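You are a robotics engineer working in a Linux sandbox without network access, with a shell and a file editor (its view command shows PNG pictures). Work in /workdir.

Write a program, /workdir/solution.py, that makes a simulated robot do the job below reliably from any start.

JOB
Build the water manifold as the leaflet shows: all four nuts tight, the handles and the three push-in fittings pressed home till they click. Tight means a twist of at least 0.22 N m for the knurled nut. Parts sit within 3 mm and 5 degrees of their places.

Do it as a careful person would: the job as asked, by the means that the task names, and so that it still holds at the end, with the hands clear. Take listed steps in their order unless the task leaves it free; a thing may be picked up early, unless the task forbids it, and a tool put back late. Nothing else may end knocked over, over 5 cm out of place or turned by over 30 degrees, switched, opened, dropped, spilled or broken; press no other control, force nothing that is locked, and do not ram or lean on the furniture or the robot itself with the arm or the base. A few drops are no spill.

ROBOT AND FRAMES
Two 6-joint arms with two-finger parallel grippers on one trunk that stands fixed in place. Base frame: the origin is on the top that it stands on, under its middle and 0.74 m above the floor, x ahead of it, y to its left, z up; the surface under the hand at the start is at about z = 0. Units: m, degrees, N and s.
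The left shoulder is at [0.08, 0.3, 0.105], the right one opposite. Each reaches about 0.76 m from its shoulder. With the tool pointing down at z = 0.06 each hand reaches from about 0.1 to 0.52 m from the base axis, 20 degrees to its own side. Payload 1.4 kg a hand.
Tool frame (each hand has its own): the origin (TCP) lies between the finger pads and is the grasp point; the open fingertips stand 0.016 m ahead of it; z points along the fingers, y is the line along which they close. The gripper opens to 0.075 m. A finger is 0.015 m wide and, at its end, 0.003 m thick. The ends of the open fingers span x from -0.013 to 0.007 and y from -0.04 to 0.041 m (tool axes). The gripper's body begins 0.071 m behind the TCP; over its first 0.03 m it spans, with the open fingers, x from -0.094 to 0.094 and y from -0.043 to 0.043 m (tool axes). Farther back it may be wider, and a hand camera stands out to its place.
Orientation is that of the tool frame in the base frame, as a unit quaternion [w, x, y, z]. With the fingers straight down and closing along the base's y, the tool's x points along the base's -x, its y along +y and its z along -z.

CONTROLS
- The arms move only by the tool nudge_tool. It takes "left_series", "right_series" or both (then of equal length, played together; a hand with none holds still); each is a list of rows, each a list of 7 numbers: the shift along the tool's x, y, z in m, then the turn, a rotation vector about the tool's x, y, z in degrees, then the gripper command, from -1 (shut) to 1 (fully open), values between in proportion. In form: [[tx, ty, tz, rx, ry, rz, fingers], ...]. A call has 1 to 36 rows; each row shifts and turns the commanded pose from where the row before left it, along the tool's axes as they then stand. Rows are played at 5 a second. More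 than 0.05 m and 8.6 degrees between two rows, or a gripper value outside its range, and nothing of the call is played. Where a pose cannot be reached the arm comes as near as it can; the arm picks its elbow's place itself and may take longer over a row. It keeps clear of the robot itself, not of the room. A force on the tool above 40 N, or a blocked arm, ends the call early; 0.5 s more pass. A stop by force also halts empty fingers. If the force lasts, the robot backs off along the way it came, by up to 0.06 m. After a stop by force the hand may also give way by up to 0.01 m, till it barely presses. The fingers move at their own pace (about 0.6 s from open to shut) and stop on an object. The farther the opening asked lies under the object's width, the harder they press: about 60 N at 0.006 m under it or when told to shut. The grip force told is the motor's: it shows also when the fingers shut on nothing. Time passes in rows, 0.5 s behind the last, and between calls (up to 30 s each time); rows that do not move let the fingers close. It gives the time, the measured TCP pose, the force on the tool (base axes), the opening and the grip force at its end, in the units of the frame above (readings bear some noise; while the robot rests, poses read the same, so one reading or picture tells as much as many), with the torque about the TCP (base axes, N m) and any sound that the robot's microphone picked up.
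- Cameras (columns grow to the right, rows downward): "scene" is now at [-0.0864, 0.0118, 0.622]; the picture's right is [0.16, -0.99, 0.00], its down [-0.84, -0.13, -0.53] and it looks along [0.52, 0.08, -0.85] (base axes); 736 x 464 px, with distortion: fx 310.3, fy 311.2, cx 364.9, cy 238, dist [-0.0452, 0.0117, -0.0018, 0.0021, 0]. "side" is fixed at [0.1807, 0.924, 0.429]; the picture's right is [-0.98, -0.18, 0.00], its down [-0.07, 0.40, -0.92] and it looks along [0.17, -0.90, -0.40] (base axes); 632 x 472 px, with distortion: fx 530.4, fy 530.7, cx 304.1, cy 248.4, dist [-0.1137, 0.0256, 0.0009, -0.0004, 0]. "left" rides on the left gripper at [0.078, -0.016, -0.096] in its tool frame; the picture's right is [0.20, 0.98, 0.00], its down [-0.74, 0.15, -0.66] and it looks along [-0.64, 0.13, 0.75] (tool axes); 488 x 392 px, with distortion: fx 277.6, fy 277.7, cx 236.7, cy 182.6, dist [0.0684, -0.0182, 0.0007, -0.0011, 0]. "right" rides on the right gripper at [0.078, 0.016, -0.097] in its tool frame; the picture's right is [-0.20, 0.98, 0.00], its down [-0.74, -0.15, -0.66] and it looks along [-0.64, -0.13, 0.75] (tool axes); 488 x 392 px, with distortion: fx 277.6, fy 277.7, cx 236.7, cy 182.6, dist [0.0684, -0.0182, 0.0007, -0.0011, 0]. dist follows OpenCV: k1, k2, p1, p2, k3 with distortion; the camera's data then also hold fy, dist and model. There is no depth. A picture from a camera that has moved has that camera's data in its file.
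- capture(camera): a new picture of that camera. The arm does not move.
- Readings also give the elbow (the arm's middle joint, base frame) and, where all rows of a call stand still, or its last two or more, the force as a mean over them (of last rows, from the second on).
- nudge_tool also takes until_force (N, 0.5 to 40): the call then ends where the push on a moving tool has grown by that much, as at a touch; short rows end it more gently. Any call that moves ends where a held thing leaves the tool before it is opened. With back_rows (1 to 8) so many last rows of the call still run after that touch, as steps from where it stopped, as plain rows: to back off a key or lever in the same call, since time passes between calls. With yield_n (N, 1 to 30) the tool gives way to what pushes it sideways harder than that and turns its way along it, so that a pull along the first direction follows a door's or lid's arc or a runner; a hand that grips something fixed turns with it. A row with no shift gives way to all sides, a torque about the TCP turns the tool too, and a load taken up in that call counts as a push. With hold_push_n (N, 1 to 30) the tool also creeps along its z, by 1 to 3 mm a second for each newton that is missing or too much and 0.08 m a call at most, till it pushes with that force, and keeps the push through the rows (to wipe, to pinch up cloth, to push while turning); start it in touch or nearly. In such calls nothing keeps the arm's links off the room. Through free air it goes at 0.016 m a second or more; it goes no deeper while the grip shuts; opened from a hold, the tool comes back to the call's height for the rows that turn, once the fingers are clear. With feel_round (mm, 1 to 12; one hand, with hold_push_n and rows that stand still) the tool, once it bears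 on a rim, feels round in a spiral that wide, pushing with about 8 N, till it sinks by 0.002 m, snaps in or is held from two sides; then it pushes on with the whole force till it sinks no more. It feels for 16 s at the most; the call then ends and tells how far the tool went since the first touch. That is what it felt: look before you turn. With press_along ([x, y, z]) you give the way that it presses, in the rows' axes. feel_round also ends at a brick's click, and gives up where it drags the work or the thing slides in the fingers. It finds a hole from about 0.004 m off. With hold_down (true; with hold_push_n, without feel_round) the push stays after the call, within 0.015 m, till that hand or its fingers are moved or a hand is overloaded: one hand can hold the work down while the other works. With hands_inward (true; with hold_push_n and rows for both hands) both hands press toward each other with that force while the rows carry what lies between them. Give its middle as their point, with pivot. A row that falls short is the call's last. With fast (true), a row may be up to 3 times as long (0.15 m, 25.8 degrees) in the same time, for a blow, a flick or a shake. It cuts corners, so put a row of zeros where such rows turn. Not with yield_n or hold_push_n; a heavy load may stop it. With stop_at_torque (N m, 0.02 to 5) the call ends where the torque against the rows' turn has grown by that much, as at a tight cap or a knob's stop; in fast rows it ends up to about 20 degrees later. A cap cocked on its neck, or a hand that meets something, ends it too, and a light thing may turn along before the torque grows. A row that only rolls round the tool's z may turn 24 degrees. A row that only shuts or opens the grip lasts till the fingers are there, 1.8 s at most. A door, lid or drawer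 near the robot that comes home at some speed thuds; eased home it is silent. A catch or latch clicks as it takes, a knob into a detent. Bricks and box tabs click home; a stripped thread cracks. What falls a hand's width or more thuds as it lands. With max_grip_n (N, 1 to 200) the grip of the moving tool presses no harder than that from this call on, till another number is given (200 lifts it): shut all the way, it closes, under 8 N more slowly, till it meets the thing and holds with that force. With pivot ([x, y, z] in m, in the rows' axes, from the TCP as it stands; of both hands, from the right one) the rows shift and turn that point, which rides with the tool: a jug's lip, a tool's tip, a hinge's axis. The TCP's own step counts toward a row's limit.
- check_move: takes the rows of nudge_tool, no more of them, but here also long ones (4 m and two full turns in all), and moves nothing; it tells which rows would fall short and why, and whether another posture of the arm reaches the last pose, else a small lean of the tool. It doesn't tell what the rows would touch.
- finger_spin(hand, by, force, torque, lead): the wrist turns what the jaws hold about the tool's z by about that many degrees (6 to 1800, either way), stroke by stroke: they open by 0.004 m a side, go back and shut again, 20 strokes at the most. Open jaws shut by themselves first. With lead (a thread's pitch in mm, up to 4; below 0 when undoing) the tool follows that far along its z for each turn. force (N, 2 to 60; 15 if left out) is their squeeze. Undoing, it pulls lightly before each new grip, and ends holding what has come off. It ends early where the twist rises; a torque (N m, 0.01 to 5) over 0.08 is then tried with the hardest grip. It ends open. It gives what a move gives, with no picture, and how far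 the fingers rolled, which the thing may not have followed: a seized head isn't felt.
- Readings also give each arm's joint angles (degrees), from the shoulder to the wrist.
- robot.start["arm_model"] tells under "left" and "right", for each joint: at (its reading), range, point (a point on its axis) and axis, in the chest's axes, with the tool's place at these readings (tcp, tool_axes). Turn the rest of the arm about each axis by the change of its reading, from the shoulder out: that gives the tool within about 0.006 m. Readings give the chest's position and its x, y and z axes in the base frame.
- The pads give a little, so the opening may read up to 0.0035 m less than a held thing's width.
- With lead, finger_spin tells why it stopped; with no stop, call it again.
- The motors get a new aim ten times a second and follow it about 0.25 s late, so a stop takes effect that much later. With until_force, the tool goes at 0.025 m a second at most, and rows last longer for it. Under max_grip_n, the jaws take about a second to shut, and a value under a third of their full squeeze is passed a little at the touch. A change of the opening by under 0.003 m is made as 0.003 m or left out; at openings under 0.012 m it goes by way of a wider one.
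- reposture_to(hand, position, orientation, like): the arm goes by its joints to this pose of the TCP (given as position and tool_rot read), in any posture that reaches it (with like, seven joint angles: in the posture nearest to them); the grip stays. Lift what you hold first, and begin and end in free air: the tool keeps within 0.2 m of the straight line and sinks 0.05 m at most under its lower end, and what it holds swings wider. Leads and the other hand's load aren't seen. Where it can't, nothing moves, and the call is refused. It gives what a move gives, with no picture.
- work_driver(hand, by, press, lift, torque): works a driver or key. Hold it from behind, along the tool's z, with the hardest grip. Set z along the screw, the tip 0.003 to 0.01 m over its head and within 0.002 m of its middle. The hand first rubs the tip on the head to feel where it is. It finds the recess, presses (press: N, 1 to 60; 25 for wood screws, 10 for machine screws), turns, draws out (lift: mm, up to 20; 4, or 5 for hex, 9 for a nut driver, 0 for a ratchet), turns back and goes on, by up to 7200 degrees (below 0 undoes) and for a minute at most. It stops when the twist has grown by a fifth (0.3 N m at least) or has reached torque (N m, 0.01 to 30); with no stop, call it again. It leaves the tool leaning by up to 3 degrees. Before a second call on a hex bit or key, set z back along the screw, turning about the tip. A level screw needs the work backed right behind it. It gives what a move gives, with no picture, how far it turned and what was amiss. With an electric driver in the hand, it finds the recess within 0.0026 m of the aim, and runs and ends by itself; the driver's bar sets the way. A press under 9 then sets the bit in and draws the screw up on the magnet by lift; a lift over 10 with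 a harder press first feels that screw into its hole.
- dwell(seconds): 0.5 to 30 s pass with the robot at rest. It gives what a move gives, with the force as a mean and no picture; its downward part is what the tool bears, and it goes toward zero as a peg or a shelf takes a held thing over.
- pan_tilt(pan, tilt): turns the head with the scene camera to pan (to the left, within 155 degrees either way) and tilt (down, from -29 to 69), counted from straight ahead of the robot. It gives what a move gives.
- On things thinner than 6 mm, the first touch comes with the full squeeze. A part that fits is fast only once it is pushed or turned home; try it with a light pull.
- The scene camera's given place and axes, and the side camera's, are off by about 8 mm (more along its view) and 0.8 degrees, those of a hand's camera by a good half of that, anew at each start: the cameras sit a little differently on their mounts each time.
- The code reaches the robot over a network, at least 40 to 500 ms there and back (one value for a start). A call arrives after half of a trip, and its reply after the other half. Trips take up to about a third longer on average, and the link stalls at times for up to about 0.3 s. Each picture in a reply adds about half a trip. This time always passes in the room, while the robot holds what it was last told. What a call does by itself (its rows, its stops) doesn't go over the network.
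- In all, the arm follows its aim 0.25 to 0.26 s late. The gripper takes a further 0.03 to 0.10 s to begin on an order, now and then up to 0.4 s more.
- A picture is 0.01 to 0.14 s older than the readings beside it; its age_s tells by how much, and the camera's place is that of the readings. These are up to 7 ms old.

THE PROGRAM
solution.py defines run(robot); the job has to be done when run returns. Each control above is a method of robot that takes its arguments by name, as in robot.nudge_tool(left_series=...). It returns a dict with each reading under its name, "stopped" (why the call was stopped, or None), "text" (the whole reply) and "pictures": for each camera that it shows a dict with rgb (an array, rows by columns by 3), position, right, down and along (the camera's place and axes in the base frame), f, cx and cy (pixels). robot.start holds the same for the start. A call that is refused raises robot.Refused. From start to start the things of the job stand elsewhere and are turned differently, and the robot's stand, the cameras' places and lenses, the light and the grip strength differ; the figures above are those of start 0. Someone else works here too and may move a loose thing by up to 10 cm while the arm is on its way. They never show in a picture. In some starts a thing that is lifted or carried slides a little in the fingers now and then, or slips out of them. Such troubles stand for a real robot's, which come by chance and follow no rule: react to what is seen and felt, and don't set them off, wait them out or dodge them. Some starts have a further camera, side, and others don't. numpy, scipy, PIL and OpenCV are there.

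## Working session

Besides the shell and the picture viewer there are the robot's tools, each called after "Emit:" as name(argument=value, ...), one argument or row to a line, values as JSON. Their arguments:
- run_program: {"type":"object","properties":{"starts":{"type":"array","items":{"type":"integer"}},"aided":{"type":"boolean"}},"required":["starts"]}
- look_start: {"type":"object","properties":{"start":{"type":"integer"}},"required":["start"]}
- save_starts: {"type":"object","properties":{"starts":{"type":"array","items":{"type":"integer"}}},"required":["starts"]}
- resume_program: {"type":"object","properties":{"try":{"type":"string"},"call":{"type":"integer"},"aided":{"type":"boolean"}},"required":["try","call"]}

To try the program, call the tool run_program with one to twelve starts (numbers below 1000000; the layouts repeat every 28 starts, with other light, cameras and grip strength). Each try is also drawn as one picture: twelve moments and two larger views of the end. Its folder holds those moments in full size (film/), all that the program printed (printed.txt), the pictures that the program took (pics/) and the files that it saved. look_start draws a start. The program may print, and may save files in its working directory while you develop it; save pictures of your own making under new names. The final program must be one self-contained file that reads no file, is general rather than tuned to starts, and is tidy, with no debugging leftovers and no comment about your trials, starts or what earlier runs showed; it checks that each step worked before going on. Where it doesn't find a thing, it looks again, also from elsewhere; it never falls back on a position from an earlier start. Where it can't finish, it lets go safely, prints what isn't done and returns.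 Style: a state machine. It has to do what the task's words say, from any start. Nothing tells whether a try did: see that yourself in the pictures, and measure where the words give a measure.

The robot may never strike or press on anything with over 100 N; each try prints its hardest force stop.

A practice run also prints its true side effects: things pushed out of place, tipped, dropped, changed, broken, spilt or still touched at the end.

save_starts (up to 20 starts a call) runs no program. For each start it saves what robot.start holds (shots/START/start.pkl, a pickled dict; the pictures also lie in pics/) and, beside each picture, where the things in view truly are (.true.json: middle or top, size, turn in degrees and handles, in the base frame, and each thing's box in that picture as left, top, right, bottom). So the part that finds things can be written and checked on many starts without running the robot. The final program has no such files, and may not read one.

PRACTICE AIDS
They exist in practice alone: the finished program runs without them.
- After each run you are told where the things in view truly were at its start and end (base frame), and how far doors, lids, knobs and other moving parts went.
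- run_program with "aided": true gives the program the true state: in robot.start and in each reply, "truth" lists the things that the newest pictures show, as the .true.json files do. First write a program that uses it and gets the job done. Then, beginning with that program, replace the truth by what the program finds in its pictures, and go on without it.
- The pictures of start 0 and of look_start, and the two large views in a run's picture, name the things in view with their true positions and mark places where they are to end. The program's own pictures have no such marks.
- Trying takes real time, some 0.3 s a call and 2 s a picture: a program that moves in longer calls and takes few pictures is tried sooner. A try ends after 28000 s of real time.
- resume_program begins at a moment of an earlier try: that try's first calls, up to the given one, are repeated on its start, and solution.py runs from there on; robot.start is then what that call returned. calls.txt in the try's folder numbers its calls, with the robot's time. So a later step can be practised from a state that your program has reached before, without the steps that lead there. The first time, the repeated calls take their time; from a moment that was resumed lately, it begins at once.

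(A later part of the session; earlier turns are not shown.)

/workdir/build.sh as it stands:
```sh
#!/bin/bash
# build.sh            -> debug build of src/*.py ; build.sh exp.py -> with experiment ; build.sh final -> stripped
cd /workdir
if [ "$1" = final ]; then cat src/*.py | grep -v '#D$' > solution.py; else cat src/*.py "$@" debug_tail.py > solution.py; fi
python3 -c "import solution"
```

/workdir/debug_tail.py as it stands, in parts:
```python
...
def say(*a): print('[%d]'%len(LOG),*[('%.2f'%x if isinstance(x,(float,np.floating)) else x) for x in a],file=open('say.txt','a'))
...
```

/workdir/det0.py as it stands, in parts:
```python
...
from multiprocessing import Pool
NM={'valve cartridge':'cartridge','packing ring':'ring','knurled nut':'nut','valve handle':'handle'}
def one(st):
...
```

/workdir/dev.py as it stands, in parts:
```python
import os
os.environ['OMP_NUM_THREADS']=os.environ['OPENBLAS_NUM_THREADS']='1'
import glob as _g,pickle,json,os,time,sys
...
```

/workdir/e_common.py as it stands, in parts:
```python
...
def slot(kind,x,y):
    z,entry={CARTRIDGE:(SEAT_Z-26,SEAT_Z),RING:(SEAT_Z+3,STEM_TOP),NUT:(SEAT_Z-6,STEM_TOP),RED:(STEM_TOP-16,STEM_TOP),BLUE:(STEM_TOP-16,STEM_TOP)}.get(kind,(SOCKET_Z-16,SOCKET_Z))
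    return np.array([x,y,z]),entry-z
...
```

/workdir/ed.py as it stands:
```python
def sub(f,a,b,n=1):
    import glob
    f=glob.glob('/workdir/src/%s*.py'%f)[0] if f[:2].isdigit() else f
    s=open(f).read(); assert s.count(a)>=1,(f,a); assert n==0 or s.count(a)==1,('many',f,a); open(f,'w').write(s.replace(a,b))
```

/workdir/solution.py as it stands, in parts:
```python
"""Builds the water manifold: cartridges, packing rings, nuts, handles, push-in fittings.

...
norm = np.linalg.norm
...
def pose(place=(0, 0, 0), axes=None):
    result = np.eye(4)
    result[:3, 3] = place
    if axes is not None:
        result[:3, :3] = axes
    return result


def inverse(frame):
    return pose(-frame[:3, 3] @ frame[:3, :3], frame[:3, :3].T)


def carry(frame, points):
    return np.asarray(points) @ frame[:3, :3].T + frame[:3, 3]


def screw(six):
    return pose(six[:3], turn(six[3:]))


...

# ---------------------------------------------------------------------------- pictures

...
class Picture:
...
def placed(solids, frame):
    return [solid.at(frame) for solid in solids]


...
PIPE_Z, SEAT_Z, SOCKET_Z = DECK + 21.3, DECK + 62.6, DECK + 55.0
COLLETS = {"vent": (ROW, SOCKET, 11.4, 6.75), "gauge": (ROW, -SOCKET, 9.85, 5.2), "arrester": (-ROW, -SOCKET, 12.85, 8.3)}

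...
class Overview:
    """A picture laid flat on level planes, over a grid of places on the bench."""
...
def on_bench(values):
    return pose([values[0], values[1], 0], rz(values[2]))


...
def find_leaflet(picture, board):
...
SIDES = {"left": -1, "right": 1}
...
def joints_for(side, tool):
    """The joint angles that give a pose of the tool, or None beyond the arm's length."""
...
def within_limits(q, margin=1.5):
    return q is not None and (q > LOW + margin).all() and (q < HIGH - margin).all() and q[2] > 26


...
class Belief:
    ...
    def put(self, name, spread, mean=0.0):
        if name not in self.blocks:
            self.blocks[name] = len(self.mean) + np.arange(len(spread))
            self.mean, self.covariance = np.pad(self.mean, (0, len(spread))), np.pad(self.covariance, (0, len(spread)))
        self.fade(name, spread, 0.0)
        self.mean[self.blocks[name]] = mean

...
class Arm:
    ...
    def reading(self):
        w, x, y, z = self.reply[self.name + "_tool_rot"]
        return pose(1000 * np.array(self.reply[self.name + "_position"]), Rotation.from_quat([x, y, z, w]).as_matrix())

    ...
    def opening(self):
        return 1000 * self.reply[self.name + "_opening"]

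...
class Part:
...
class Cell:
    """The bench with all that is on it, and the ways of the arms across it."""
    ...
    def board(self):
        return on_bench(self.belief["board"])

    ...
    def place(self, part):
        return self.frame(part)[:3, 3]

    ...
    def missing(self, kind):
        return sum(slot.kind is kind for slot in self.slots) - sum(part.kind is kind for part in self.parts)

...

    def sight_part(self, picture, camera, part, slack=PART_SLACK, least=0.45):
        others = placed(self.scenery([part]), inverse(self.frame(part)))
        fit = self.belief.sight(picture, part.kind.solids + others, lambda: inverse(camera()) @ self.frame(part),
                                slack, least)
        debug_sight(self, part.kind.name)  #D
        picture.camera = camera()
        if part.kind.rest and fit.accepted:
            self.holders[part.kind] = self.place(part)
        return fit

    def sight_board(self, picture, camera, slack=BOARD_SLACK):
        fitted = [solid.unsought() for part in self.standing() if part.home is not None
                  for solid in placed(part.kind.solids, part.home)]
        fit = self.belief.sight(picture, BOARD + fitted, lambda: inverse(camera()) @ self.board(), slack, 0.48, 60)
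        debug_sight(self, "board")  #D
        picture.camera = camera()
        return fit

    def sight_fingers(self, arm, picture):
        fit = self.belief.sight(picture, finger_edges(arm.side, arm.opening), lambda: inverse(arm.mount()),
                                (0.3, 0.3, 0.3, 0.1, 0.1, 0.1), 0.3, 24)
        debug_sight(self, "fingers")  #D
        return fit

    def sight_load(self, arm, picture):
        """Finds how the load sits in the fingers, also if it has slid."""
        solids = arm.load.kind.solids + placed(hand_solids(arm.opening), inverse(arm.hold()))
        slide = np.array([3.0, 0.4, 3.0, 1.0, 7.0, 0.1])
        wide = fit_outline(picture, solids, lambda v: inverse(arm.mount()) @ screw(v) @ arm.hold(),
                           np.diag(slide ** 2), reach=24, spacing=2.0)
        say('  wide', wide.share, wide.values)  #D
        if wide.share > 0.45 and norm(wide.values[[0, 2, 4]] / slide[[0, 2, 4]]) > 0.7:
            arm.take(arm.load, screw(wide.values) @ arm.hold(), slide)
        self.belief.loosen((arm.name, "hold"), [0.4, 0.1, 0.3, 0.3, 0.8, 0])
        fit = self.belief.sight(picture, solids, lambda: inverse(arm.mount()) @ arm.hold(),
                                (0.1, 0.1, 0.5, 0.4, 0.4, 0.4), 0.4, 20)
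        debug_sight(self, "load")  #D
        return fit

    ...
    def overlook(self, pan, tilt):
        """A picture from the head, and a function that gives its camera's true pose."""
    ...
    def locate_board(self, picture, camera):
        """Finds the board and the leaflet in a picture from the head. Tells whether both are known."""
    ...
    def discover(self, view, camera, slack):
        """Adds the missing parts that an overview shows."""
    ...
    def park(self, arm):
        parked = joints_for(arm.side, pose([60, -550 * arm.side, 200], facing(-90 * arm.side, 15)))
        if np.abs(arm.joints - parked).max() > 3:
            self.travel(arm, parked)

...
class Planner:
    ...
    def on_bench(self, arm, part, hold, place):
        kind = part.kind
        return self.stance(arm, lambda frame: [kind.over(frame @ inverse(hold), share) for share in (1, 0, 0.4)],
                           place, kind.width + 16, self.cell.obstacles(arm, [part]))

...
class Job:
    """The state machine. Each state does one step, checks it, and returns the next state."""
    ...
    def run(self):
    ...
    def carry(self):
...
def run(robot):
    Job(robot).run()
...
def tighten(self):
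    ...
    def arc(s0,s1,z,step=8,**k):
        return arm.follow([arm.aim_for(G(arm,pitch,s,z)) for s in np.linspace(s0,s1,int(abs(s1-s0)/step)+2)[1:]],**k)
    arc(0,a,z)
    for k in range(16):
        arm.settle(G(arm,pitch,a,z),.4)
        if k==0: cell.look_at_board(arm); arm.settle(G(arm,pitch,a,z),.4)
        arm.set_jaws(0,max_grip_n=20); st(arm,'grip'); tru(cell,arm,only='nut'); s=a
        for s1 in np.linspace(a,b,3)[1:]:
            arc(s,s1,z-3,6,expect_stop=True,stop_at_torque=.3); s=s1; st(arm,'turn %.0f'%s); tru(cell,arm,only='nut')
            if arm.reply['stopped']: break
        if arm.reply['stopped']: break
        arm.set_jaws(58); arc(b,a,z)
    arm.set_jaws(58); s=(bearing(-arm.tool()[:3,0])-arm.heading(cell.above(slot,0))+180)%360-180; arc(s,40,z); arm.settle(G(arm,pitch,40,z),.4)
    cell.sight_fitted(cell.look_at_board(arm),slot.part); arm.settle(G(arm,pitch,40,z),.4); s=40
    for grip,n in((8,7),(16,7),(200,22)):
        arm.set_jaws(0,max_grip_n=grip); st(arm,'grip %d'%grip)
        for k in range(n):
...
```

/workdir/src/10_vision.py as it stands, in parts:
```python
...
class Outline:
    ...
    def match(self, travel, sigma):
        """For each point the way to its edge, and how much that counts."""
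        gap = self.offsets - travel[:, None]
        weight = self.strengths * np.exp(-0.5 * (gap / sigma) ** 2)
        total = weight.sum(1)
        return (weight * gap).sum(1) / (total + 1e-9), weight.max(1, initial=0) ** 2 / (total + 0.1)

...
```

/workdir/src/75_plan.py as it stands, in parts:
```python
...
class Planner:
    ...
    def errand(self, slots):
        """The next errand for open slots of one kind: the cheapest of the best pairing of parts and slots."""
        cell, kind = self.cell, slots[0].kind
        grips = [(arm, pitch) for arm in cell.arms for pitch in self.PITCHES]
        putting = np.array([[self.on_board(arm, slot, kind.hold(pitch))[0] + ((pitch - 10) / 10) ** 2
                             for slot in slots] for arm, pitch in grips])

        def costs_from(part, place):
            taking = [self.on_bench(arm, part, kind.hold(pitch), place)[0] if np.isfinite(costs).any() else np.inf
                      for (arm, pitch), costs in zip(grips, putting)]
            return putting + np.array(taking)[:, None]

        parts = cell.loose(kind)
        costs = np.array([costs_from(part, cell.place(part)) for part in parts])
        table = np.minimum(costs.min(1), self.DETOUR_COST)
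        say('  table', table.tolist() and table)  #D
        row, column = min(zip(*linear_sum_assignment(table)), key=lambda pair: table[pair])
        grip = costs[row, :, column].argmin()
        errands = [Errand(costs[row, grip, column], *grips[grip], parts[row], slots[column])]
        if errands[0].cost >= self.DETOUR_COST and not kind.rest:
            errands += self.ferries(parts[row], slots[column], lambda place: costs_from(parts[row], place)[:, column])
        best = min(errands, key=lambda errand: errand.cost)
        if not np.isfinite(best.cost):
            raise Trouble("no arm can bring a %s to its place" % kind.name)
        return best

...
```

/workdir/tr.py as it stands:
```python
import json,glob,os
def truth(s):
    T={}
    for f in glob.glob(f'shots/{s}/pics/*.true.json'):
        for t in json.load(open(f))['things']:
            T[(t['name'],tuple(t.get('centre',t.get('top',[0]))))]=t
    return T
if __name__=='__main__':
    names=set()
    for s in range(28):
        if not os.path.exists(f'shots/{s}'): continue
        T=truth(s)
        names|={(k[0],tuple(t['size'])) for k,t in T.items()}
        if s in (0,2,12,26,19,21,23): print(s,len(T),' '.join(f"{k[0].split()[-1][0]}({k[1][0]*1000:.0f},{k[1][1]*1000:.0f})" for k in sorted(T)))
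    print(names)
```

```bash
cd /workdir && cat > dry.py <<'E'
"""kinematic dry run of solution.py on saved layouts (vision stubbed): python3 dry.py [starts]"""
import os
os.environ['OMP_NUM_THREADS']=os.environ['OPENBLAS_NUM_THREADS']='1'
import sys,pickle,time,types,numpy as np,solution as S
from tr import truth
from multiprocessing import Pool
class R:
    class Refused(Exception): pass
    def __init__(s,st):
        s.start=pickle.load(open(f'/workdir/shots/{st}/start.pkl','rb')); s.o=dict(s.start,stopped=None,text='heard: snap'); s.T={};s.n=0;s.pics=0
        for h in S.SIDES:
            q=s.o[h+'_tool_rot']; s.T[h]=S.pose(1000*np.array(s.o[h+'_position']),S.Rotation.from_quat([*q[1:],q[0]]).as_matrix())
    def nudge_tool(s,**k):
        s.n+=1; s.o=dict(s.o,stopped=None)
        for h in S.SIDES:
            for r in k.get(h+'_series',[]):
                assert S.norm(r[:3])<=.05 and S.norm(r[3:6])<=8.6,r
                s.T[h]=s.T[h]@S.screw(np.array(r[:6])*[1e3,1e3,1e3,1,1,1]); s.o['t']+=.2
                q=S.joints_for(S.SIDES[h],s.T[h]); assert S.within_limits(q,0),q
                op=(r[6]+1)*37.5
                s.o[h+'_opening']=(op if op>1 else s.job.slot.kind.width-1)/1e3
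            x,y,z,w=S.Rotation.from_matrix(s.T[h][:3,:3]).as_quat(); s.o[h+'_tool_rot']=[w,x,y,z]; s.o[h+'_position']=s.T[h][:3,3]/1e3
            s.o[h+'_torque']=[0,0,0]
        if 'stop_at_torque' in k: s.o['stopped']='torque'
        s.o['t']+=.8; return s.o
    def pan_tilt(s,**k): return s.o
    def dwell(s,**k): return s.o
    def capture(s,camera): s.pics+=1; return dict(s.o,pictures={camera:s.start['pictures'][camera]})
OK=types.SimpleNamespace(accepted=True,share=1.,outline=types.SimpleNamespace(visible=1))
def layout(st):
    f=f'/workdir/shots/{st}/layout.pkl'
    if not os.path.exists(f):
        c=S.Cell(R(st)); pic,cam=c.overlook(0,0); c.locate_board(pic,cam); c.discover(S.Overview(pic,(-150,-650),(820,650),3.),cam,c.FAR_SLACK)
        P=[(p.kind.name,c.place(p)) for p in c.parts if p.kind.rest]; B=c.board()
        for n,xy in (('vent',(250,260)),('gauge',(155,-65)),('arrester',(175,-170))):
            if n not in dict(P): P.append((n,S.carry(B,[*xy,7])))
        for (n,p) in truth(st):
            n={'valve cartridge':'cartridge','packing ring':'ring','knurled nut':'nut','valve handle':'handle'}.get(n)
            if n:
                p=1e3*np.array(p)*[1,1,0]; P.append((('blue ' if S.carry(S.inverse(B),p)[1]>0 else 'red ')+n if n=='handle' else n,p))
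        pickle.dump((c.belief['board'],S.find_leaflet(pic,c.belief['board']),P),open(f,'wb'))
    return pickle.load(open(f,'rb'))
def one(st):
    os.chdir('/workdir'); b,l,P=layout(st); r=R(st); os.makedirs(f'/tmp/dry{st}',exist_ok=True); os.chdir(f'/tmp/dry{st}'); open('say.txt','w'); sys.stdout=open('out.txt','w')
    j=r.job=S.Job(r); c=j.cell; K={k.name:k for k in S.KINDS}; S.tru=lambda *a,**k:0
    c.belief.put('board',[1,1,1],b); c.leaflet=S.placed(S.LEAFLET,S.on_bench(l))
    for n,p in P:
        q=S.Part(K[n]); c.parts.append(q); c.belief.put(q,[1,1,0,0][:getattr(S.Part,'SIZE',3)],np.r_[p,0][:getattr(S.Part,'SIZE',3)])
        if q.kind.rest: c.holders[q.kind]=p
    for k in S.KINDS:
        for s in [s for s in c.slots if s.kind is k][:max(c.missing(k),0)]: s.done=True
    c.bench=S.Overview(S.Picture(r.start['pictures']['scene']),(-150,-650),(820,650),3.); c.bench.layer=lambda *a:np.ones(c.bench.grid.shape[:2],np.float32)
    for n in('sight_part','sight_board','sight_fingers','sight_load'): setattr(c,n,lambda *a,**k:OK)
    c.sight_fitted=lambda *a,**k:np.zeros(6); c.locate_board=lambda *a:True; c.discover=lambda *a,**k:None; c.hide_hand=lambda a,p:p
    def survey():
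        for a in c.arms: c.park(a)
        return j.calibrate
    j.survey=survey
    if hasattr(j,'prove'): j.twist=lambda *a:0.4
    t=time.time()
    try: j.run()
    except Exception: import traceback; print(traceback.format_exc()[-700:])
    sys.stdout.close(); sys.stdout=sys.__stdout__; L=open('say.txt').read().split('\n')
    E=[l.split() for l in L if ' errand ' in l]
    return f"{st}: t{r.o['t']:.0f} n{r.n} p{r.pics} cpu{time.time()-t:.0f} lack{[l.split()[3] for l in L if 'lack' in l]} "+' '.join(e[3][0]+e[4]+('' if e[-1]=='None' else 'F')+('(%.0f)'%float(e[2]) if float(e[2])>6 else '') for e in E)+' '+' '.join(''.join(l.split()[2:]) for l in L if 'strokes' in l)+'\n'+open('out.txt').read()[-800:]
if __name__=='__main__':
    with Pool(2,maxtasksperchild=1) as p:
        for x in p.imap(one,list(map(int,sys.argv[1:])) or [s for s in range(28) if s!=22]): print(x.strip())
E
./build.sh && time python3 dry.py 0 2
```

```text
0: t1134 n322 p86 cpu24 lack[] r10 l10 r10 l15 l10 r10 r10 r15 l10 r10 r10 l20 r10 r10 l10 l20 
vent (hot pipe, left), choose: no arm can bring a vent to its place
vent (hot pipe, left), choose: no arm can bring a vent to its place
vent (hot pipe, left), choose: no arm can bring a vent to its place
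vent (hot pipe, left), choose: no arm can bring a vent to its place
vent (hot pipe, left), choose: no arm can bring a vent to its place
vent (hot pipe, left), choose: no arm can bring a vent to its place
vent (hot pipe, left), choose: no arm can bring a vent to its place
vent (hot pipe, left), choose: no arm can bring a vent to its place
Not done: vent (hot pipe, left), gauge (hot pipe, right), arrester (cold pipe, right)
2: t1092 n331 p101 cpu21 lack[] r10 r10 r10 r20 r10 r10 r10 r10 r10 r10 r15 r20 r15 r25 r10 r30(7) l15 r10 r25
real	0m29.051s
user	0m52.957s
sys	0m0.421s
```

```bash
cd /workdir && python3 - <<'E'
from ed import sub
sub('75','for pitch in self.PITCHES]','for pitch in self.PITCHES + self.STEEP_PITCHES * bool(kind.rest)]')
sub('dry.py',"open('out.txt').read()[-800:]","'\\n'.join(dict.fromkeys(open('out.txt').read()[-800:].split('\\n')))")
E
./build.sh && time python3 dry.py; ./build.sh e3.py; python3 dry.py 3 4
```

```text
0: t1241 n351 p101 cpu25 lack[] r10 l10 r10 l15 l10 r10 r10 r15 l10 r10 r10 l20 r10 r10 l10 l20 l35(8) r10 r10
1: t1194 n343 p101 cpu25 lack[] r10 r10 l10 l20 r10 r10 r10 r10 r10 l15 r10 l20 r10 r10 l10 l20 l15 r10 r10
2: t1092 n331 p101 cpu24 lack[] r10 r10 r10 r20 r10 r10 r10 r10 r10 r10 r15 r20 r15 r25 r10 r30(7) l15 r10 r25
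3: t1277 n359 p101 cpu27 lack[] l10 r10 l15 r10 l10 r10 r10 r10 l10 r10 r10 l20 r10 r10 l10 l20 l30(6) r15 r15
4: t1240 n353 p101 cpu26 lack[] l10 r10 r10 l15 r10 l10 l15 r10 r10 l10 l15 r10 r10 r10 l10 l20 l10 r10 r10
5: t799 n216 p63 cpu19 lack[] l10 r10 r10 l15 r10 r10 l10 r10 r10 r10 l10 l20 
^^^^^^^^^^^^^^^^^^^^^^^^^^^^^^^^^^^^^
  File "/workdir/solution.py", line 998, in settle
    self.follow(self.line_to(aim, 12.0) + shakes + [aim] * 2)
    ~~~~~~~~~~~^^^^^^^^^^^^^^^^^^^^^^^^^^^^^^^^^^^^^^^^^^^^^^
  File "/workdir/solution.py", line 951, in follow
    self.note(self.robot.nudge_tool(**{self.name + "_series": rows}, **options))
              ~~~~~~~~~~~~~~~~~~~~~^^^^^^^^^^^^^^^^^^^^^^^^^^^^^^^^^^^^^^^^^^^^
  File "/workdir/dry.py", line 19, in nudge_tool
    q=S.joints_for(S.SIDES[h],s.T[h]); assert S.within_limits(q,0),q
                                              ~~~~~~~~~~~~~~~^^^^^
AssertionError: [65.66990197 49.71401083 24.98836292 86.04457194 91.5         1.5       ]
6: t1175 n343 p101 cpu25 lack[] l10 l15 r10 r10 r10 r10 r10 r10 l10 r10 l20 r10 r10 r10 l20 l10 l10 r10 r10
7: t1215 n342 p99 cpu28 lack[] r10 l10 l10 r10 l10 r10 r15 l15 r10 l15 l10 r10 r10 r10 r40F r10 l10 r10 r10
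8: t1255 n353 p101 cpu23 lack[] r10 l10 r10 l20 r10 r10 l10 r10 r10 r10 l15 l20 r10 r25 l15 l25 l15 r10 r10
9: t1266 n356 p101 cpu23 lack[] l10 r10 l20 r10 r10 r10 l10 r15 r10 l15 r10 l20 r10 r10 l10 l25 l15 r10 r15
10: t1228 n353 p101 cpu24 lack[] r10 l10 r10 l15 l10 r10 r10 r10 l10 r10 r10 l20 r10 r15 l10 l20 l10 r10 r10
11: t1253 n354 p101 cpu23 lack[] l10 r10 r10 l20 l10 r10 r10 r15 l10 r10 r10 l20 r10 r10 l10 l20 l15 r10 r10
12: t1118 n341 p103 cpu23 lack[] r10 r10 r20 r30(6) r10 r10 r10 r10 r10 r10 r20 r20 r40F r10 r44F r10 r10 r10 l15 r15 r25 
~~~~~^^^^^^^^^^^^^^^^^^^^^^^^^
  File "/workdir/solution.py", line 998, in settle
    self.follow(self.line_to(aim, 12.0) + shakes + [aim] * 2)
    ~~~~~~~~~~~^^^^^^^^^^^^^^^^^^^^^^^^^^^^^^^^^^^^^^^^^^^^^^
  File "/workdir/solution.py", line 951, in follow
    self.note(self.robot.nudge_tool(**{self.name + "_series": rows}, **options))
              ~~~~~~~~~~~~~~~~~~~~~^^^^^^^^^^^^^^^^^^^^^^^^^^^^^^^^^^^^^^^^^^^^
  File "/workdir/dry.py", line 19, in nudge_tool
    q=S.joints_for(S.SIDES[h],s.T[h]); assert S.within_limits(q,0),q
                                              ~~~~~~~~~~~~~~~^^^^^
AssertionError: [ 23.1119064   51.29156321  25.62287942  84.4029063  107.75146097
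  40.7593038 ]
13: t904 n257 p71 cpu23 lack[] r10 l10 r10 l10 r10 r10 r10 l15 l15 l10 r10 r10 r10 
), choose: no arm can bring a red handle to its place
red handle (hot pipe, right), choose: no arm can bring a red handle to its place
Not done: red handle (hot pipe, right), blue handle (cold pipe, left), blue handle (cold pipe, right), vent (hot pipe, left), gauge (hot pipe, right), arrester (cold pipe, right)
14: t245 n64 p22 cpu6 lack[] r10 r10 l10 l15 
  ~~~~~~~~~~^^^^^^^^^^^^^^^^^^^^^^^^^
  File "/workdir/solution.py", line 998, in settle
    self.follow(self.line_to(aim, 12.0) + shakes + [aim] * 2)
    ~~~~~~~~~~~^^^^^^^^^^^^^^^^^^^^^^^^^^^^^^^^^^^^^^^^^^^^^^
  File "/workdir/solution.py", line 951, in follow
    self.note(self.robot.nudge_tool(**{self.name + "_series": rows}, **options))
              ~~~~~~~~~~~~~~~~~~~~~^^^^^^^^^^^^^^^^^^^^^^^^^^^^^^^^^^^^^^^^^^^^
  File "/workdir/dry.py", line 19, in nudge_tool
    q=S.joints_for(S.SIDES[h],s.T[h]); assert S.within_limits(q,0),q
                                              ~~~~~~~~~~~~~~~^^^^^
AssertionError: [31.20064743 56.86816319 25.89947092 82.53333098 91.05        1.05      ]
15: t1274 n359 p101 cpu25 lack[] l10 r10 r10 r15 l10 r10 l15 l20 r10 l10 r10 l20 r10 r10 l10 l20 l10 r10 r10
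16: t1198 n343 p101 cpu25 lack[] l10 l15 r10 r10 r10 r10 r15 r10 l10 r10 r10 l20 r10 r10 l10 l20 l10 r10 r10
17: t1283 n365 p104 cpu27 lack[] r10 r10 l10 l15 r10 r15 l10 r10 r10 l10 r10 l20 r15 r44F r10 l20 l10 l10 r10 r15
18: t1196 n348 p101 cpu25 lack[] r10 l15 l10 r10 r10 r10 l10 l20 l10 r10 l20 r10 r10 r20 l10 l20 l10 r10 r10
19: t1087 n311 p84 cpu27 lack[] r10 l10 r10 l15 l10 r10 r15 r10 r10 l15 l10 r10 r10 r40F r10 l10 
blue handle (cold pipe, right), choose: no arm can bring a blue handle to its place
Not done: blue handle (cold pipe, right), vent (hot pipe, left), gauge (hot pipe, right), arrester (cold pipe, right)
20: t1271 n357 p101 cpu25 lack[] l10 r10 r10 l15 r10 r15 l10 r20 r10 l15 r10 l20 r10 r10 l10 l25 l10 r10 r10
21: t1202 n347 p101 cpu25 lack[] r10 l10 l15 r10 r10 r15 r10 l10 l10 r10 r10 l20 r10 r10 l10 l20 l10 r15 r15
23: t1132 n335 p101 cpu21 lack[] r10 r10 r10 r20 r10 r10 r10 r10 r10 r10 r20 l25 r10 r20 r20 l25 l20 r10 r10
24: t1206 n348 p101 cpu24 lack[] r10 r10 l10 l20 l10 r10 r10 r15 r10 l10 r10 l20 r10 r10 l10 l20 l10 r10 r10
25: t803 n216 p63 cpu19 lack[] r10 r10 l10 l15 r10 r10 l10 r20 l10 r10 r10 l20 
^^^^^^^^^^^^^^^^^^^^^^^^^^^^^^^^^^^^^
  File "/workdir/solution.py", line 998, in settle
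    self.follow(self.line_to(aim, 12.0) + shakes + [aim] * 2)
    ~~~~~~~~~~~^^^^^^^^^^^^^^^^^^^^^^^^^^^^^^^^^^^^^^^^^^^^^^
  File "/workdir/solution.py", line 951, in follow
    self.note(self.robot.nudge_tool(**{self.name + "_series": rows}, **options))
              ~~~~~~~~~~~~~~~~~~~~~^^^^^^^^^^^^^^^^^^^^^^^^^^^^^^^^^^^^^^^^^^^^
  File "/workdir/dry.py", line 19, in nudge_tool
    q=S.joints_for(S.SIDES[h],s.T[h]); assert S.within_limits(q,0),q
                                              ~~~~~~~~~~~~~~~^^^^^
AssertionError: [66.4579336  49.47879231 25.43508269 85.83317793 91.49999977  1.49999996]
26: t1164 n344 p104 cpu21 lack[] r10 r10 r10 r15 r10 r10 r10 r30(9) r10 r10 r10 r20 r30 r48F r10 r25(6) r30(7) l15 r15 r30(7)
27: t1206 n344 p101 cpu24 lack[] l10 l10 r10 r10 r10 l10 r10 r10 r10 l15 l10 r10 r10 r10 l10 l20 l10 r10 r10
3: t617 n200 p46 cpu9 lack[] r10 l15 r10 r10 l30(6) r15 r15 right0110-110
4: t556 n191 p46 cpu9 lack[] r10 r10 r10 r10 l10 r10 r10 right0110-110
real	6m10.727s
user	12m6.745s
sys	0m2.899s
```

```bash
cd /workdir && sed -i 's/assert S.within_limits(q,0),q/assert (q>S.LOW).all() and (q<S.HIGH).all(),q/' dry.py && ./build.sh e3.py
```

```text
(no output)
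```

Emit:
run_program(
  starts=[4,9,16],
  aided=true,
)

```text
start 4: the program ran to its end; ended at 991 s after 375 calls; force stops 0; side effects: none; picture: runs/010_start4/film.png
truly, at the start (base frame, m): valve cartridge middle [0.445, 0.086, 0.033], turned -113.0 degrees; packing ring middle [0.274, 0.134, 0.005], turned -78.0 degrees; valve cartridge middle [0.372, -0.302, 0.033], turned -76.0 degrees; packing ring middle [0.263, 0.212, 0.005], turned -94.0 degrees; valve cartridge middle [0.443, 0.178, 0.033], turned -79.0 degrees; packing ring middle [0.452, -0.002, 0.005], turned -92.0 degrees; valve cartridge middle [0.411, -0.435, 0.033], turned -115.0 degrees; packing ring middle [0.374, 0.177, 0.005], turned -67.0 degrees; knurled nut middle [0.361, 0.27, 0.014], turned -88.0 degrees; valve handle middle [0.252, 0.289, 0.011], turned -81.0 degrees; knurled nut middle [0.249, -0.31, 0.014], turned -86.0 degrees; valve handle middle [0.311, 0.408, 0.011], turned -110.0 degrees; knurled nut middle [0.408, 0.386, 0.014], turned -75.0 degrees; valve handle middle [0.486, -0.306, 0.011], turned -74.0 degrees; knurled nut middle [0.321, -0.406, 0.014], turned -113.0 degrees; valve handle middle [0.476, -0.405, 0.011], turned -108.0 degrees
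truly, at the end (base frame, m): valve cartridge middle [0.445, 0.086, 0.033], turned -113.0 degrees; packing ring middle [0.355, -0.059, 0.089], turned -106.0 degrees; valve cartridge middle [0.372, -0.302, 0.033], turned -76.0 degrees; packing ring middle [0.263, 0.212, 0.005], turned -94.0 degrees; valve cartridge middle [0.443, 0.178, 0.033], turned -79.0 degrees; packing ring middle [0.452, -0.002, 0.005], turned -92.0 degrees; valve cartridge middle [0.355, -0.06, 0.089], turned -57.0 degrees; packing ring middle [0.374, 0.177, 0.005], turned -67.0 degrees; knurled nut middle [0.361, 0.27, 0.014], turned -88.0 degrees; valve handle middle [0.252, 0.289, 0.011], turned -81.0 degrees; knurled nut middle [0.249, -0.31, 0.014], turned -86.0 degrees; valve handle middle [0.311, 0.408, 0.011], turned -110.0 degrees; knurled nut middle [0.408, 0.386, 0.014], turned -75.0 degrees; valve handle middle [0.486, -0.306, 0.011], turned -74.0 degrees; knurled nut middle [0.355, -0.06, 0.085], turned -67.0 degrees; valve handle middle [0.355, -0.06, 0.121], turned -55.0 degrees
vent (hot pipe, left), insert: the part does not go down
vent (hot pipe, left), insert: the part does not go down
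vent (hot pipe, left), insert: the part does not go down
vent (hot pipe, left), insert: the part does not go down
vent (hot pipe, left), insert: the part does not go down
vent (hot pipe, left), insert: the part does not go down
vent (hot pipe, left), insert: the part does not go down
vent (hot pipe, left), insert: the part does not go down
Not done: vent (hot pipe, left), gauge (hot pipe, right), arrester (cold pipe, right)

start 9: the program ran to its end; ended at 1125 s after 439 calls; force stops 0; side effects: none; picture: runs/010_start9/film.png
truly, at the start (base frame, m): valve cartridge middle [0.377, 0.135, 0.033], turned -101.0 degrees; packing ring middle [0.182, 0.112, 0.005], turned -60.0 degrees; valve cartridge middle [0.452, -0.219, 0.033], turned -108.0 degrees; packing ring middle [0.12, 0.154, 0.005], turned -124.0 degrees; valve cartridge middle [0.433, 0.182, 0.033], turned -111.0 degrees; packing ring middle [0.288, 0.108, 0.005], turned -71.0 degrees; valve cartridge middle [0.411, -0.403, 0.033], turned -98.0 degrees; packing ring middle [0.326, 0.158, 0.005], turned -75.0 degrees; knurled nut middle [0.362, 0.267, 0.014], turned -77.0 degrees; valve handle middle [0.199, 0.287, 0.011], turned -52.0 degrees; knurled nut middle [0.297, -0.33, 0.014], turned -110.0 degrees; valve handle middle [0.367, 0.448, 0.011], turned -127.0 degrees; knurled nut middle [0.467, 0.359, 0.014], turned -97.0 degrees; valve handle middle [0.479, -0.285, 0.011], turned -74.0 degrees; knurled nut middle [0.338, -0.408, 0.014], turned -97.0 degrees; valve handle middle [0.414, -0.332, 0.011], turned -118.0 degrees
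truly, at the end (base frame, m): valve cartridge middle [0.377, 0.135, 0.033], turned -101.0 degrees; packing ring middle [0.355, -0.06, 0.089], turned -99.0 degrees; valve cartridge middle [0.452, -0.219, 0.033], turned -108.0 degrees; packing ring middle [0.12, 0.154, 0.005], turned -124.0 degrees; valve cartridge middle [0.433, 0.182, 0.033], turned -111.0 degrees; packing ring middle [0.288, 0.108, 0.005], turned -71.0 degrees; valve cartridge middle [0.355, -0.06, 0.089], turned -43.0 degrees; packing ring middle [0.326, 0.158, 0.005], turned -75.0 degrees; knurled nut middle [0.362, 0.267, 0.014], turned -77.0 degrees; valve handle middle [0.199, 0.287, 0.011], turned -52.0 degrees; knurled nut middle [0.297, -0.33, 0.014], turned -110.0 degrees; valve handle middle [0.367, 0.448, 0.011], turned -127.0 degrees; knurled nut middle [0.467, 0.359, 0.014], turned -97.0 degrees; valve handle middle [0.479, -0.285, 0.011], turned -74.0 degrees; knurled nut middle [0.355, -0.06, 0.085], turned -66.0 degrees; valve handle middle [0.355, -0.06, 0.121], turned -86.0 degrees
nut (hot pipe, left), tighten: row 1 steps farther than a row can; nothing moved
nut (hot pipe, left), recover: the right arm fell short of its aim
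vent (hot pipe, left), insert: the part does not go down
vent (hot pipe, left), insert: the part does not go down
vent (hot pipe, left), align: the hand does not come to rest over the place
vent (hot pipe, left), align: the vent does not show in the fingers
vent (hot pipe, left), align: the board is not where it was
vent (hot pipe, left), align: the board is not where it was
vent (hot pipe, left), align: the board is not where it was
vent (hot pipe, left), align: the board is not where it was
Not done: vent (hot pipe, left), gauge (hot pipe, right), arrester (cold pipe, right)

start 16: the program ran to its end; ended at 1071 s after 386 calls; force stops 0; side effects: none; picture: runs/010_start16/film.png
truly, at the start (base frame, m): valve cartridge middle [0.417, 0.142, 0.033], turned -94.0 degrees; packing ring middle [0.169, 0.027, 0.005], turned -76.0 degrees; valve cartridge middle [0.411, -0.294, 0.033], turned -82.0 degrees; packing ring middle [0.209, 0.118, 0.005], turned -107.0 degrees; valve cartridge middle [0.476, 0.116, 0.033], turned -93.0 degrees; packing ring middle [0.328, 0.131, 0.005], turned -54.0 degrees; valve cartridge middle [0.345, -0.419, 0.033], turned -86.0 degrees; packing ring middle [0.241, 0.17, 0.005], turned -111.0 degrees; knurled nut middle [0.361, 0.276, 0.014], turned -128.0 degrees; valve handle middle [0.344, 0.35, 0.011], turned -118.0 degrees; knurled nut middle [0.246, -0.343, 0.014], turned -112.0 degrees; valve handle middle [0.333, 0.466, 0.011], turned -66.0 degrees; knurled nut middle [0.255, 0.345, 0.014], turned -76.0 degrees; valve handle middle [0.518, -0.291, 0.011], turned -69.0 degrees; knurled nut middle [0.196, -0.418, 0.014], turned -110.0 degrees; valve handle middle [0.348, -0.358, 0.011], turned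 -77.0 degrees
truly, at the end (base frame, m): valve cartridge middle [0.417, 0.142, 0.033], turned -94.0 degrees; packing ring middle [0.169, 0.027, 0.005], turned -76.0 degrees; valve cartridge middle [0.411, -0.294, 0.033], turned -82.0 degrees; packing ring middle [0.354, -0.06, 0.089], turned -131.0 degrees; valve cartridge middle [0.476, 0.116, 0.033], turned -93.0 degrees; packing ring middle [0.328, 0.131, 0.005], turned -54.0 degrees; valve cartridge middle [0.355, -0.06, 0.089], turned -26.0 degrees; packing ring middle [0.241, 0.17, 0.005], turned -111.0 degrees; knurled nut middle [0.361, 0.276, 0.014], turned -128.0 degrees; valve handle middle [0.344, 0.35, 0.011], turned -118.0 degrees; knurled nut middle [0.355, -0.06, 0.085], turned -51.0 degrees; valve handle middle [0.333, 0.466, 0.011], turned -66.0 degrees; knurled nut middle [0.255, 0.345, 0.014], turned -76.0 degrees; valve handle middle [0.355, -0.06, 0.121], turned -32.0 degrees; knurled nut middle [0.196, -0.418, 0.014], turned -110.0 degrees; valve handle middle [0.348, -0.358, 0.011], turned -77.0 degrees
vent (hot pipe, left), insert: the part does not go down
vent (hot pipe, left), insert: the part does not go down
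vent (hot pipe, left), insert: the part does not go down
vent (hot pipe, left), insert: the part does not go down
vent (hot pipe, left), insert: the part does not go down
vent (hot pipe, left), insert: the part does not go down
vent (hot pipe, left), align: the hand does not come to rest over the place
vent (hot pipe, left), insert: the part does not go down
Not done: vent (hot pipe, left), gauge (hot pipe, right), arrester (cold pipe, right)
```

```bash
cd /workdir; cat > nutlog.py <<'E'
import sys,re
L=open(sys.argv[1]+'/say.txt').read().split('\n'); on=False; out=[]
for l in L:
    if 'STATE' in l: on='tighten' in l or 'prove' in l
    if not on or ' see ' in l: continue
    m=re.match(r'\[(\d+)\]\s+(.*?) low \[(.*?)\] tilt.*lag \[(.*?)\] F \[(.*?)\] T \[(.*?)\] open (.*)',l)
    if m: lag=m[4].split(); out.append(f"{m[1]} {m[2]} z{m[3].split()[2]} lag {' '.join(lag[:3])} r{lag[5]} F[{m[5].replace(',','')}] Tz{m[6].split(',')[2]} g{m[7].split()[1]}")
    elif 'truth' in l: out[-1]+=' | '+re.sub(r'.*yaw','',l)
    else: out.append(l[:200])
print('\n'.join(out))
E
python3 nutlog.py runs/010_start4
```

```text
[87] STATE tighten right nut (hot pipe, left) t 242.60
[87] strokes right 0 110 -110
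97 grip z104.3 lag -0.6 -0.4 -0. r-0.2 F[2.2 1.8 2.0] Tz 0.0 g20.00 |  -52.00 tilt 0 [0.08, 0.107]
98 turn 0 z103.4 lag -1.2 -1.6 2. r0.8 F[-7.3 -5.0 -0.8] Tz 0.09 g16.00 |  -155.00 tilt 0 [0.079, 0.106]
99 turn -110 z102.4 lag -0.4 0.7 1.2 r0.3 F[-5.9 -3.8 -0.4] Tz 0.11 g15.90 |  95.00 tilt 0 [0.079, 0.106]
103 grip z104.7 lag 0.2 0.8 0.6 r-0. F[0.7 0.2 -0.1] Tz 0.02 g20.20 |  95.00 tilt 0 [0.079, 0.106]
104 turn 0 z103.6 lag 0.7 0. 2.4 r0.6 F[-3.4 -2.5 0.4] Tz 0.07 g20.10 |  -13.00 tilt 0 [0.078, 0.105]
105 turn -110 z102.9 lag -0.5 0.1 1.8 r0.5 F[10.5 5.2 3.6] Tz 0.13 g19.50 |  -123.00 tilt 0 [0.078, 0.105]
109 grip z104.8 lag -0.7 -0.2 0.6 r0. F[0.5 0.9 0.4] Tz -0.01 g19.70 |  -123.00 tilt 0 [0.078, 0.105]
110 turn 0 z103.7 lag 0.7 0.4 2.5 r1. F[-6.5 -6.1 0.5] Tz 0.11 g20.50 |  128.00 tilt 0 [0.077, 0.104]
111 turn -110 z103.2 lag -0.1 -0.3 2.1 r0.5 F[10.1 5.4 4.0] Tz 0.11 g20.10 |  18.00 tilt 0 [0.076, 0.103]
115 grip z104.6 lag -0.6 -0.6 -0.1 r-0. F[-1.5 -0.2 -0.7] Tz 0.0 g19.90 |  18.00 tilt 0 [0.076, 0.103]
116 turn 0 z103.8 lag 1.3 -0.4 2.6 r0.6 F[-4.1 -2.9 -0.2] Tz 0.1 g17.50 |  -94.00 tilt 0 [0.076, 0.103]
117 turn -110 z102.7 lag -0.1 -0.6 1.6 r0.2 F[6.9 3.5 3.7] Tz 0.13 g17.80 |  155.00 tilt 0 [0.075, 0.102]
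121 grip z104.8 lag -0.5 0.1 0.4 r0.2 F[1.1 0.7 -1.2] Tz 0.01 g20.30 |  154.00 tilt 0 [0.075, 0.102]
122 turn 0 z103.3 lag 0.3 0.6 2.1 r1.1 F[-6.1 -5.7 0.0] Tz 0.13 g20.00 |  47.00 tilt 0 [0.075, 0.102]
123 turn -110 z102.6 lag -0.6 -0. 1.5 r0.8 F[5.2 2.0 2.5] Tz 0.13 g19.00 |  -62.00 tilt 0 [0.074, 0.101]
127 grip z105.8 lag -0.4 0.2 0.1 r0.1 F[-0.8 0.4 0.2] Tz 0.02 g19.70 |  -62.00 tilt 0 [0.074, 0.101]
128 turn 0 z104.8 lag 0.8 1.4 3.6 r1.2 F[8.3 4.6 4.4] Tz 0.18 g20.20 |  -171.00 tilt 0 [0.073, 0.1]
129 turn -110 z103.2 lag -0.1 -0.5 2.1 r0.5 F[8.8 4.6 5.4] Tz 0.11 g20.50 |  79.00 tilt 0 [0.073, 0.1]
133 grip z102.9 lag 0.3 0.3 0.7 r0.3 F[-0.6 -1.3 -0.8] Tz 0.02 g20.00 |  79.00 tilt 0 [0.073, 0.1]
134 turn 0 z102.9 lag 1.8 0.6 1.7 r0.8 F[4.4 6.3 1.4] Tz 0.07 g18.00 |  -33.00 tilt 0 [0.072, 0.099]
[135]   >> nudge_tool stopped in row 6 (right hand): the torque grew by the amount asked; the commanded pose is now the measured one
135 turn -110 z102.4 lag 0. 0. 0. r0. F[-1.0 -0.6 -0.2] Tz 0.05 g20.30 |  -59.00 tilt 0 [0.072, 0.099]
[139]   fitted nut 0.74 [-0.4 -0.9 -6.7  1.3 -1.1 -0. ] 73.37
141 grip 8 z106.4 lag 0. 0.3 0.2 r-0. F[0.0 0.4 0.1] Tz 0.0 g10.30
142 more 38 z106.3 lag 0.4 -0.1 2.1 r0.7 F[0.8 0.2 1.0] Tz -0.01 g9.80 |  -59.00 tilt 0 [0.072, 0.099]
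143 more 36 z106.3 lag 0.6 0.5 2.1 r0.7 F[-1.9 -1.9 -0.3] Tz 0.05 g8.00 |  -59.00 tilt 0 [0.072, 0.099]
144 more 34 z106.3 lag 0.6 0.6 2.1 r1.6 F[-2.4 -2.8 -0.4] Tz 0.2 g8.10 |  -59.00 tilt 0 [0.072, 0.099]
145 more 32 z106.2 lag 0.6 1. 2. r1.7 F[-2.6 -2.3 -1.8] Tz 0.19 g9.70 |  -59.00 tilt 0 [0.072, 0.099]
146 more 30 z106.3 lag 0.8 1.4 2.2 r2.1 F[-2.0 -2.1 0.4] Tz 0.19 g10.60 |  -59.00 tilt 0 [0.072, 0.099]
147 more 28 z106.3 lag 1. 1.7 2.2 r1.7 F[0.7 1.4 0.7] Tz 0.21 g9.60 |  -59.00 tilt 0 [0.072, 0.099]
148 more 26 z106.2 lag 0.6 1.1 2.1 r1.4 F[-2.6 -3.5 0.2] Tz 0.23 g11.10 |  -59.00 tilt 0 [0.072, 0.099]
149 grip 16 z106.3 lag 0.7 1.3 2.2 r1.5 F[-1.4 -1.6 -0.3] Tz 0.18 g14.20
150 more 24 z106.5 lag 1. 1.1 2.3 r2. F[5.6 4.0 2.5] Tz 0.33 g15.30 |  -59.00 tilt 0 [0.072, 0.099]
151 more 22 z106.3 lag 0.7 0.5 2.1 r2. F[-3.8 -4.3 -0.1] Tz 0.28 g15.90 |  -59.00 tilt 0 [0.072, 0.099]
152 more 20 z106.2 lag 0.4 0. 2. r1.9 F[-0.9 -0.4 0.6] Tz 0.16 g15.80 |  -59.00 tilt 0 [0.072, 0.099]
153 more 18 z106.2 lag 0.4 0.1 2. r1.9 F[0.1 0.1 1.1] Tz 0.21 g15.60 |  -59.00 tilt 0 [0.072, 0.099]
154 more 16 z105.8 lag 0.2 -0.5 1.7 r1.3 F[-2.3 -0.5 0.5] Tz 0.19 g15.70 |  -59.00 tilt 0 [0.072, 0.099]
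155 more 14 z105.9 lag 0.5 -0.4 1.8 r1.3 F[1.9 1.8 2.0] Tz 0.11 g15.10 |  -59.00 tilt 0 [0.072, 0.099]
156 more 12 z105.9 lag 0.1 -1.4 1.8 r1.1 F[-8.4 -5.7 0.3] Tz 0.17 g14.30 |  -59.00 tilt 0 [0.072, 0.099]
157 grip 200 z105.9 lag 0.1 -0.4 1.8 r0.9 F[-3.4 -1.5 0.8] Tz 0.16 g47.50
158 more 10 z106. lag 0.4 -0.7 1.9 r1.7 F[-3.4 -3.1 0.1] Tz 0.17 g47.00 |  -60.00 tilt 0 [0.072, 0.099]
159 more 8 z106.3 lag 0.5 1.4 2.1 r0.9 F[10.2 7.3 5.1] Tz 0.1 g45.70 |  -60.00 tilt 0 [0.072, 0.099]
160 more 6 z105.9 lag 1.4 0.6 1.7 r1.2 F[2.5 1.5 1.0] Tz 0.12 g44.80 |  -60.00 tilt 0 [0.072, 0.099]
161 more 4 z106.2 lag 1.8 0.8 2. r2.5 F[9.8 5.8 5.2] Tz 0.28 g44.80 |  -60.00 tilt 0 [0.072, 0.099]
162 more 2 z106.1 lag 2.1 0.7 1.9 r3.5 F[7.8 4.7 5.8] Tz 0.44 g44.70 |  -60.00 tilt 0 [0.072, 0.099]
163 more 0 z106. lag 1.8 0.8 1.8 r4. F[4.5 2.6 2.6] Tz 0.46 g45.00 |  -61.00 tilt 0 [0.072, 0.099]
164 more -2 z105.9 lag 1.9 0.7 1.7 r4.8 F[3.1 1.6 2.7] Tz 0.52 g44.50 |  -62.00 tilt 0 [0.072, 0.099]
165 more -4 z105.9 lag 1.8 0.6 1.7 r4.9 F[-1.1 -1.5 -1.1] Tz 0.68 g44.40 |  -64.00 tilt 0 [0.072, 0.099]
166 more -6 z105.9 lag 1.9 0.4 1.7 r5.7 F[-1.9 -3.7 -0.2] Tz 0.77 g44.60 |  -64.00 tilt 0 [0.072, 0.099]
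167 more -8 z105.9 lag 2.1 0.6 1.6 r6. F[3.7 1.7 3.0] Tz 0.77 g44.80 |  -65.00 tilt 0 [0.072, 0.099]
168 more -10 z106.2 lag 2. 0.6 1.9 r6. F[11.1 7.2 5.9] Tz 0.96 g46.00 |  -65.00 tilt 0 [0.072, 0.099]
169 more -12 z105.9 lag 1.7 0.3 1.6 r5.9 F[4.4 3.0 3.2] Tz 0.79 g47.60 |  -66.00 tilt 0 [0.072, 0.099]
170 more -14 z105.6 lag 1.4 0.2 1.4 r5.3 F[4.1 1.7 5.0] Tz 0.75 g48.20 |  -66.00 tilt 0 [0.072, 0.099]
171 more -16 z106. lag 0.9 -0.5 1.8 r4.8 F[5.4 4.6 1.9] Tz 0.56 g49.00 |  -66.00 tilt 0 [0.072, 0.099]
172 more -18 z105.8 lag 1.2 -0.3 1.6 r4.6 F[2.5 0.6 2.4] Tz 0.56 g49.20 |  -66.00 tilt 0 [0.072, 0.099]
173 more -20 z105.6 lag 1.2 0.2 1.4 r4.3 F[3.3 0.2 6.2] Tz 0.6 g49.60 |  -66.00 tilt 0 [0.072, 0.099]
174 more -22 z105.8 lag 1.3 -0.4 1.6 r3.6 F[2.5 1.7 2.8] Tz 0.51 g49.70 |  -67.00 tilt 0 [0.072, 0.099]
175 more -24 z105.9 lag 1.3 -0.3 1.7 r3.1 F[3.3 0.6 2.5] Tz 0.34 g49.30 |  -67.00 tilt 0 [0.072, 0.099]
176 more -26 z105.7 lag -0.2 -0.2 1.5 r2.1 F[-5.2 -5.8 -0.3] Tz 0.33 g47.40 |  -67.00 tilt 0 [0.072, 0.099]
177 more -28 z106.3 lag 1.4 -0.3 2.1 r1.6 F[11.1 9.3 6.6] Tz 0.12 g47.40 |  -67.00 tilt 0 [0.072, 0.099]
178 more -30 z105.9 lag 1.4 0.2 1.7 r1.2 F[2.9 1.5 2.8] Tz 0.01 g45.50 |  -67.00 tilt 0 [0.072, 0.099]
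179 more -32 z105.9 lag 1.8 -0.2 1.7 r1.7 F[-0.8 0.4 1.0] Tz 0.17 g44.60 |  -67.00 tilt 0 [0.072, 0.099]
[185]   fitted nut 0.77 [-0.8 -0.8 -6.4  1.1 -1.1 -0. ] 73.68
```

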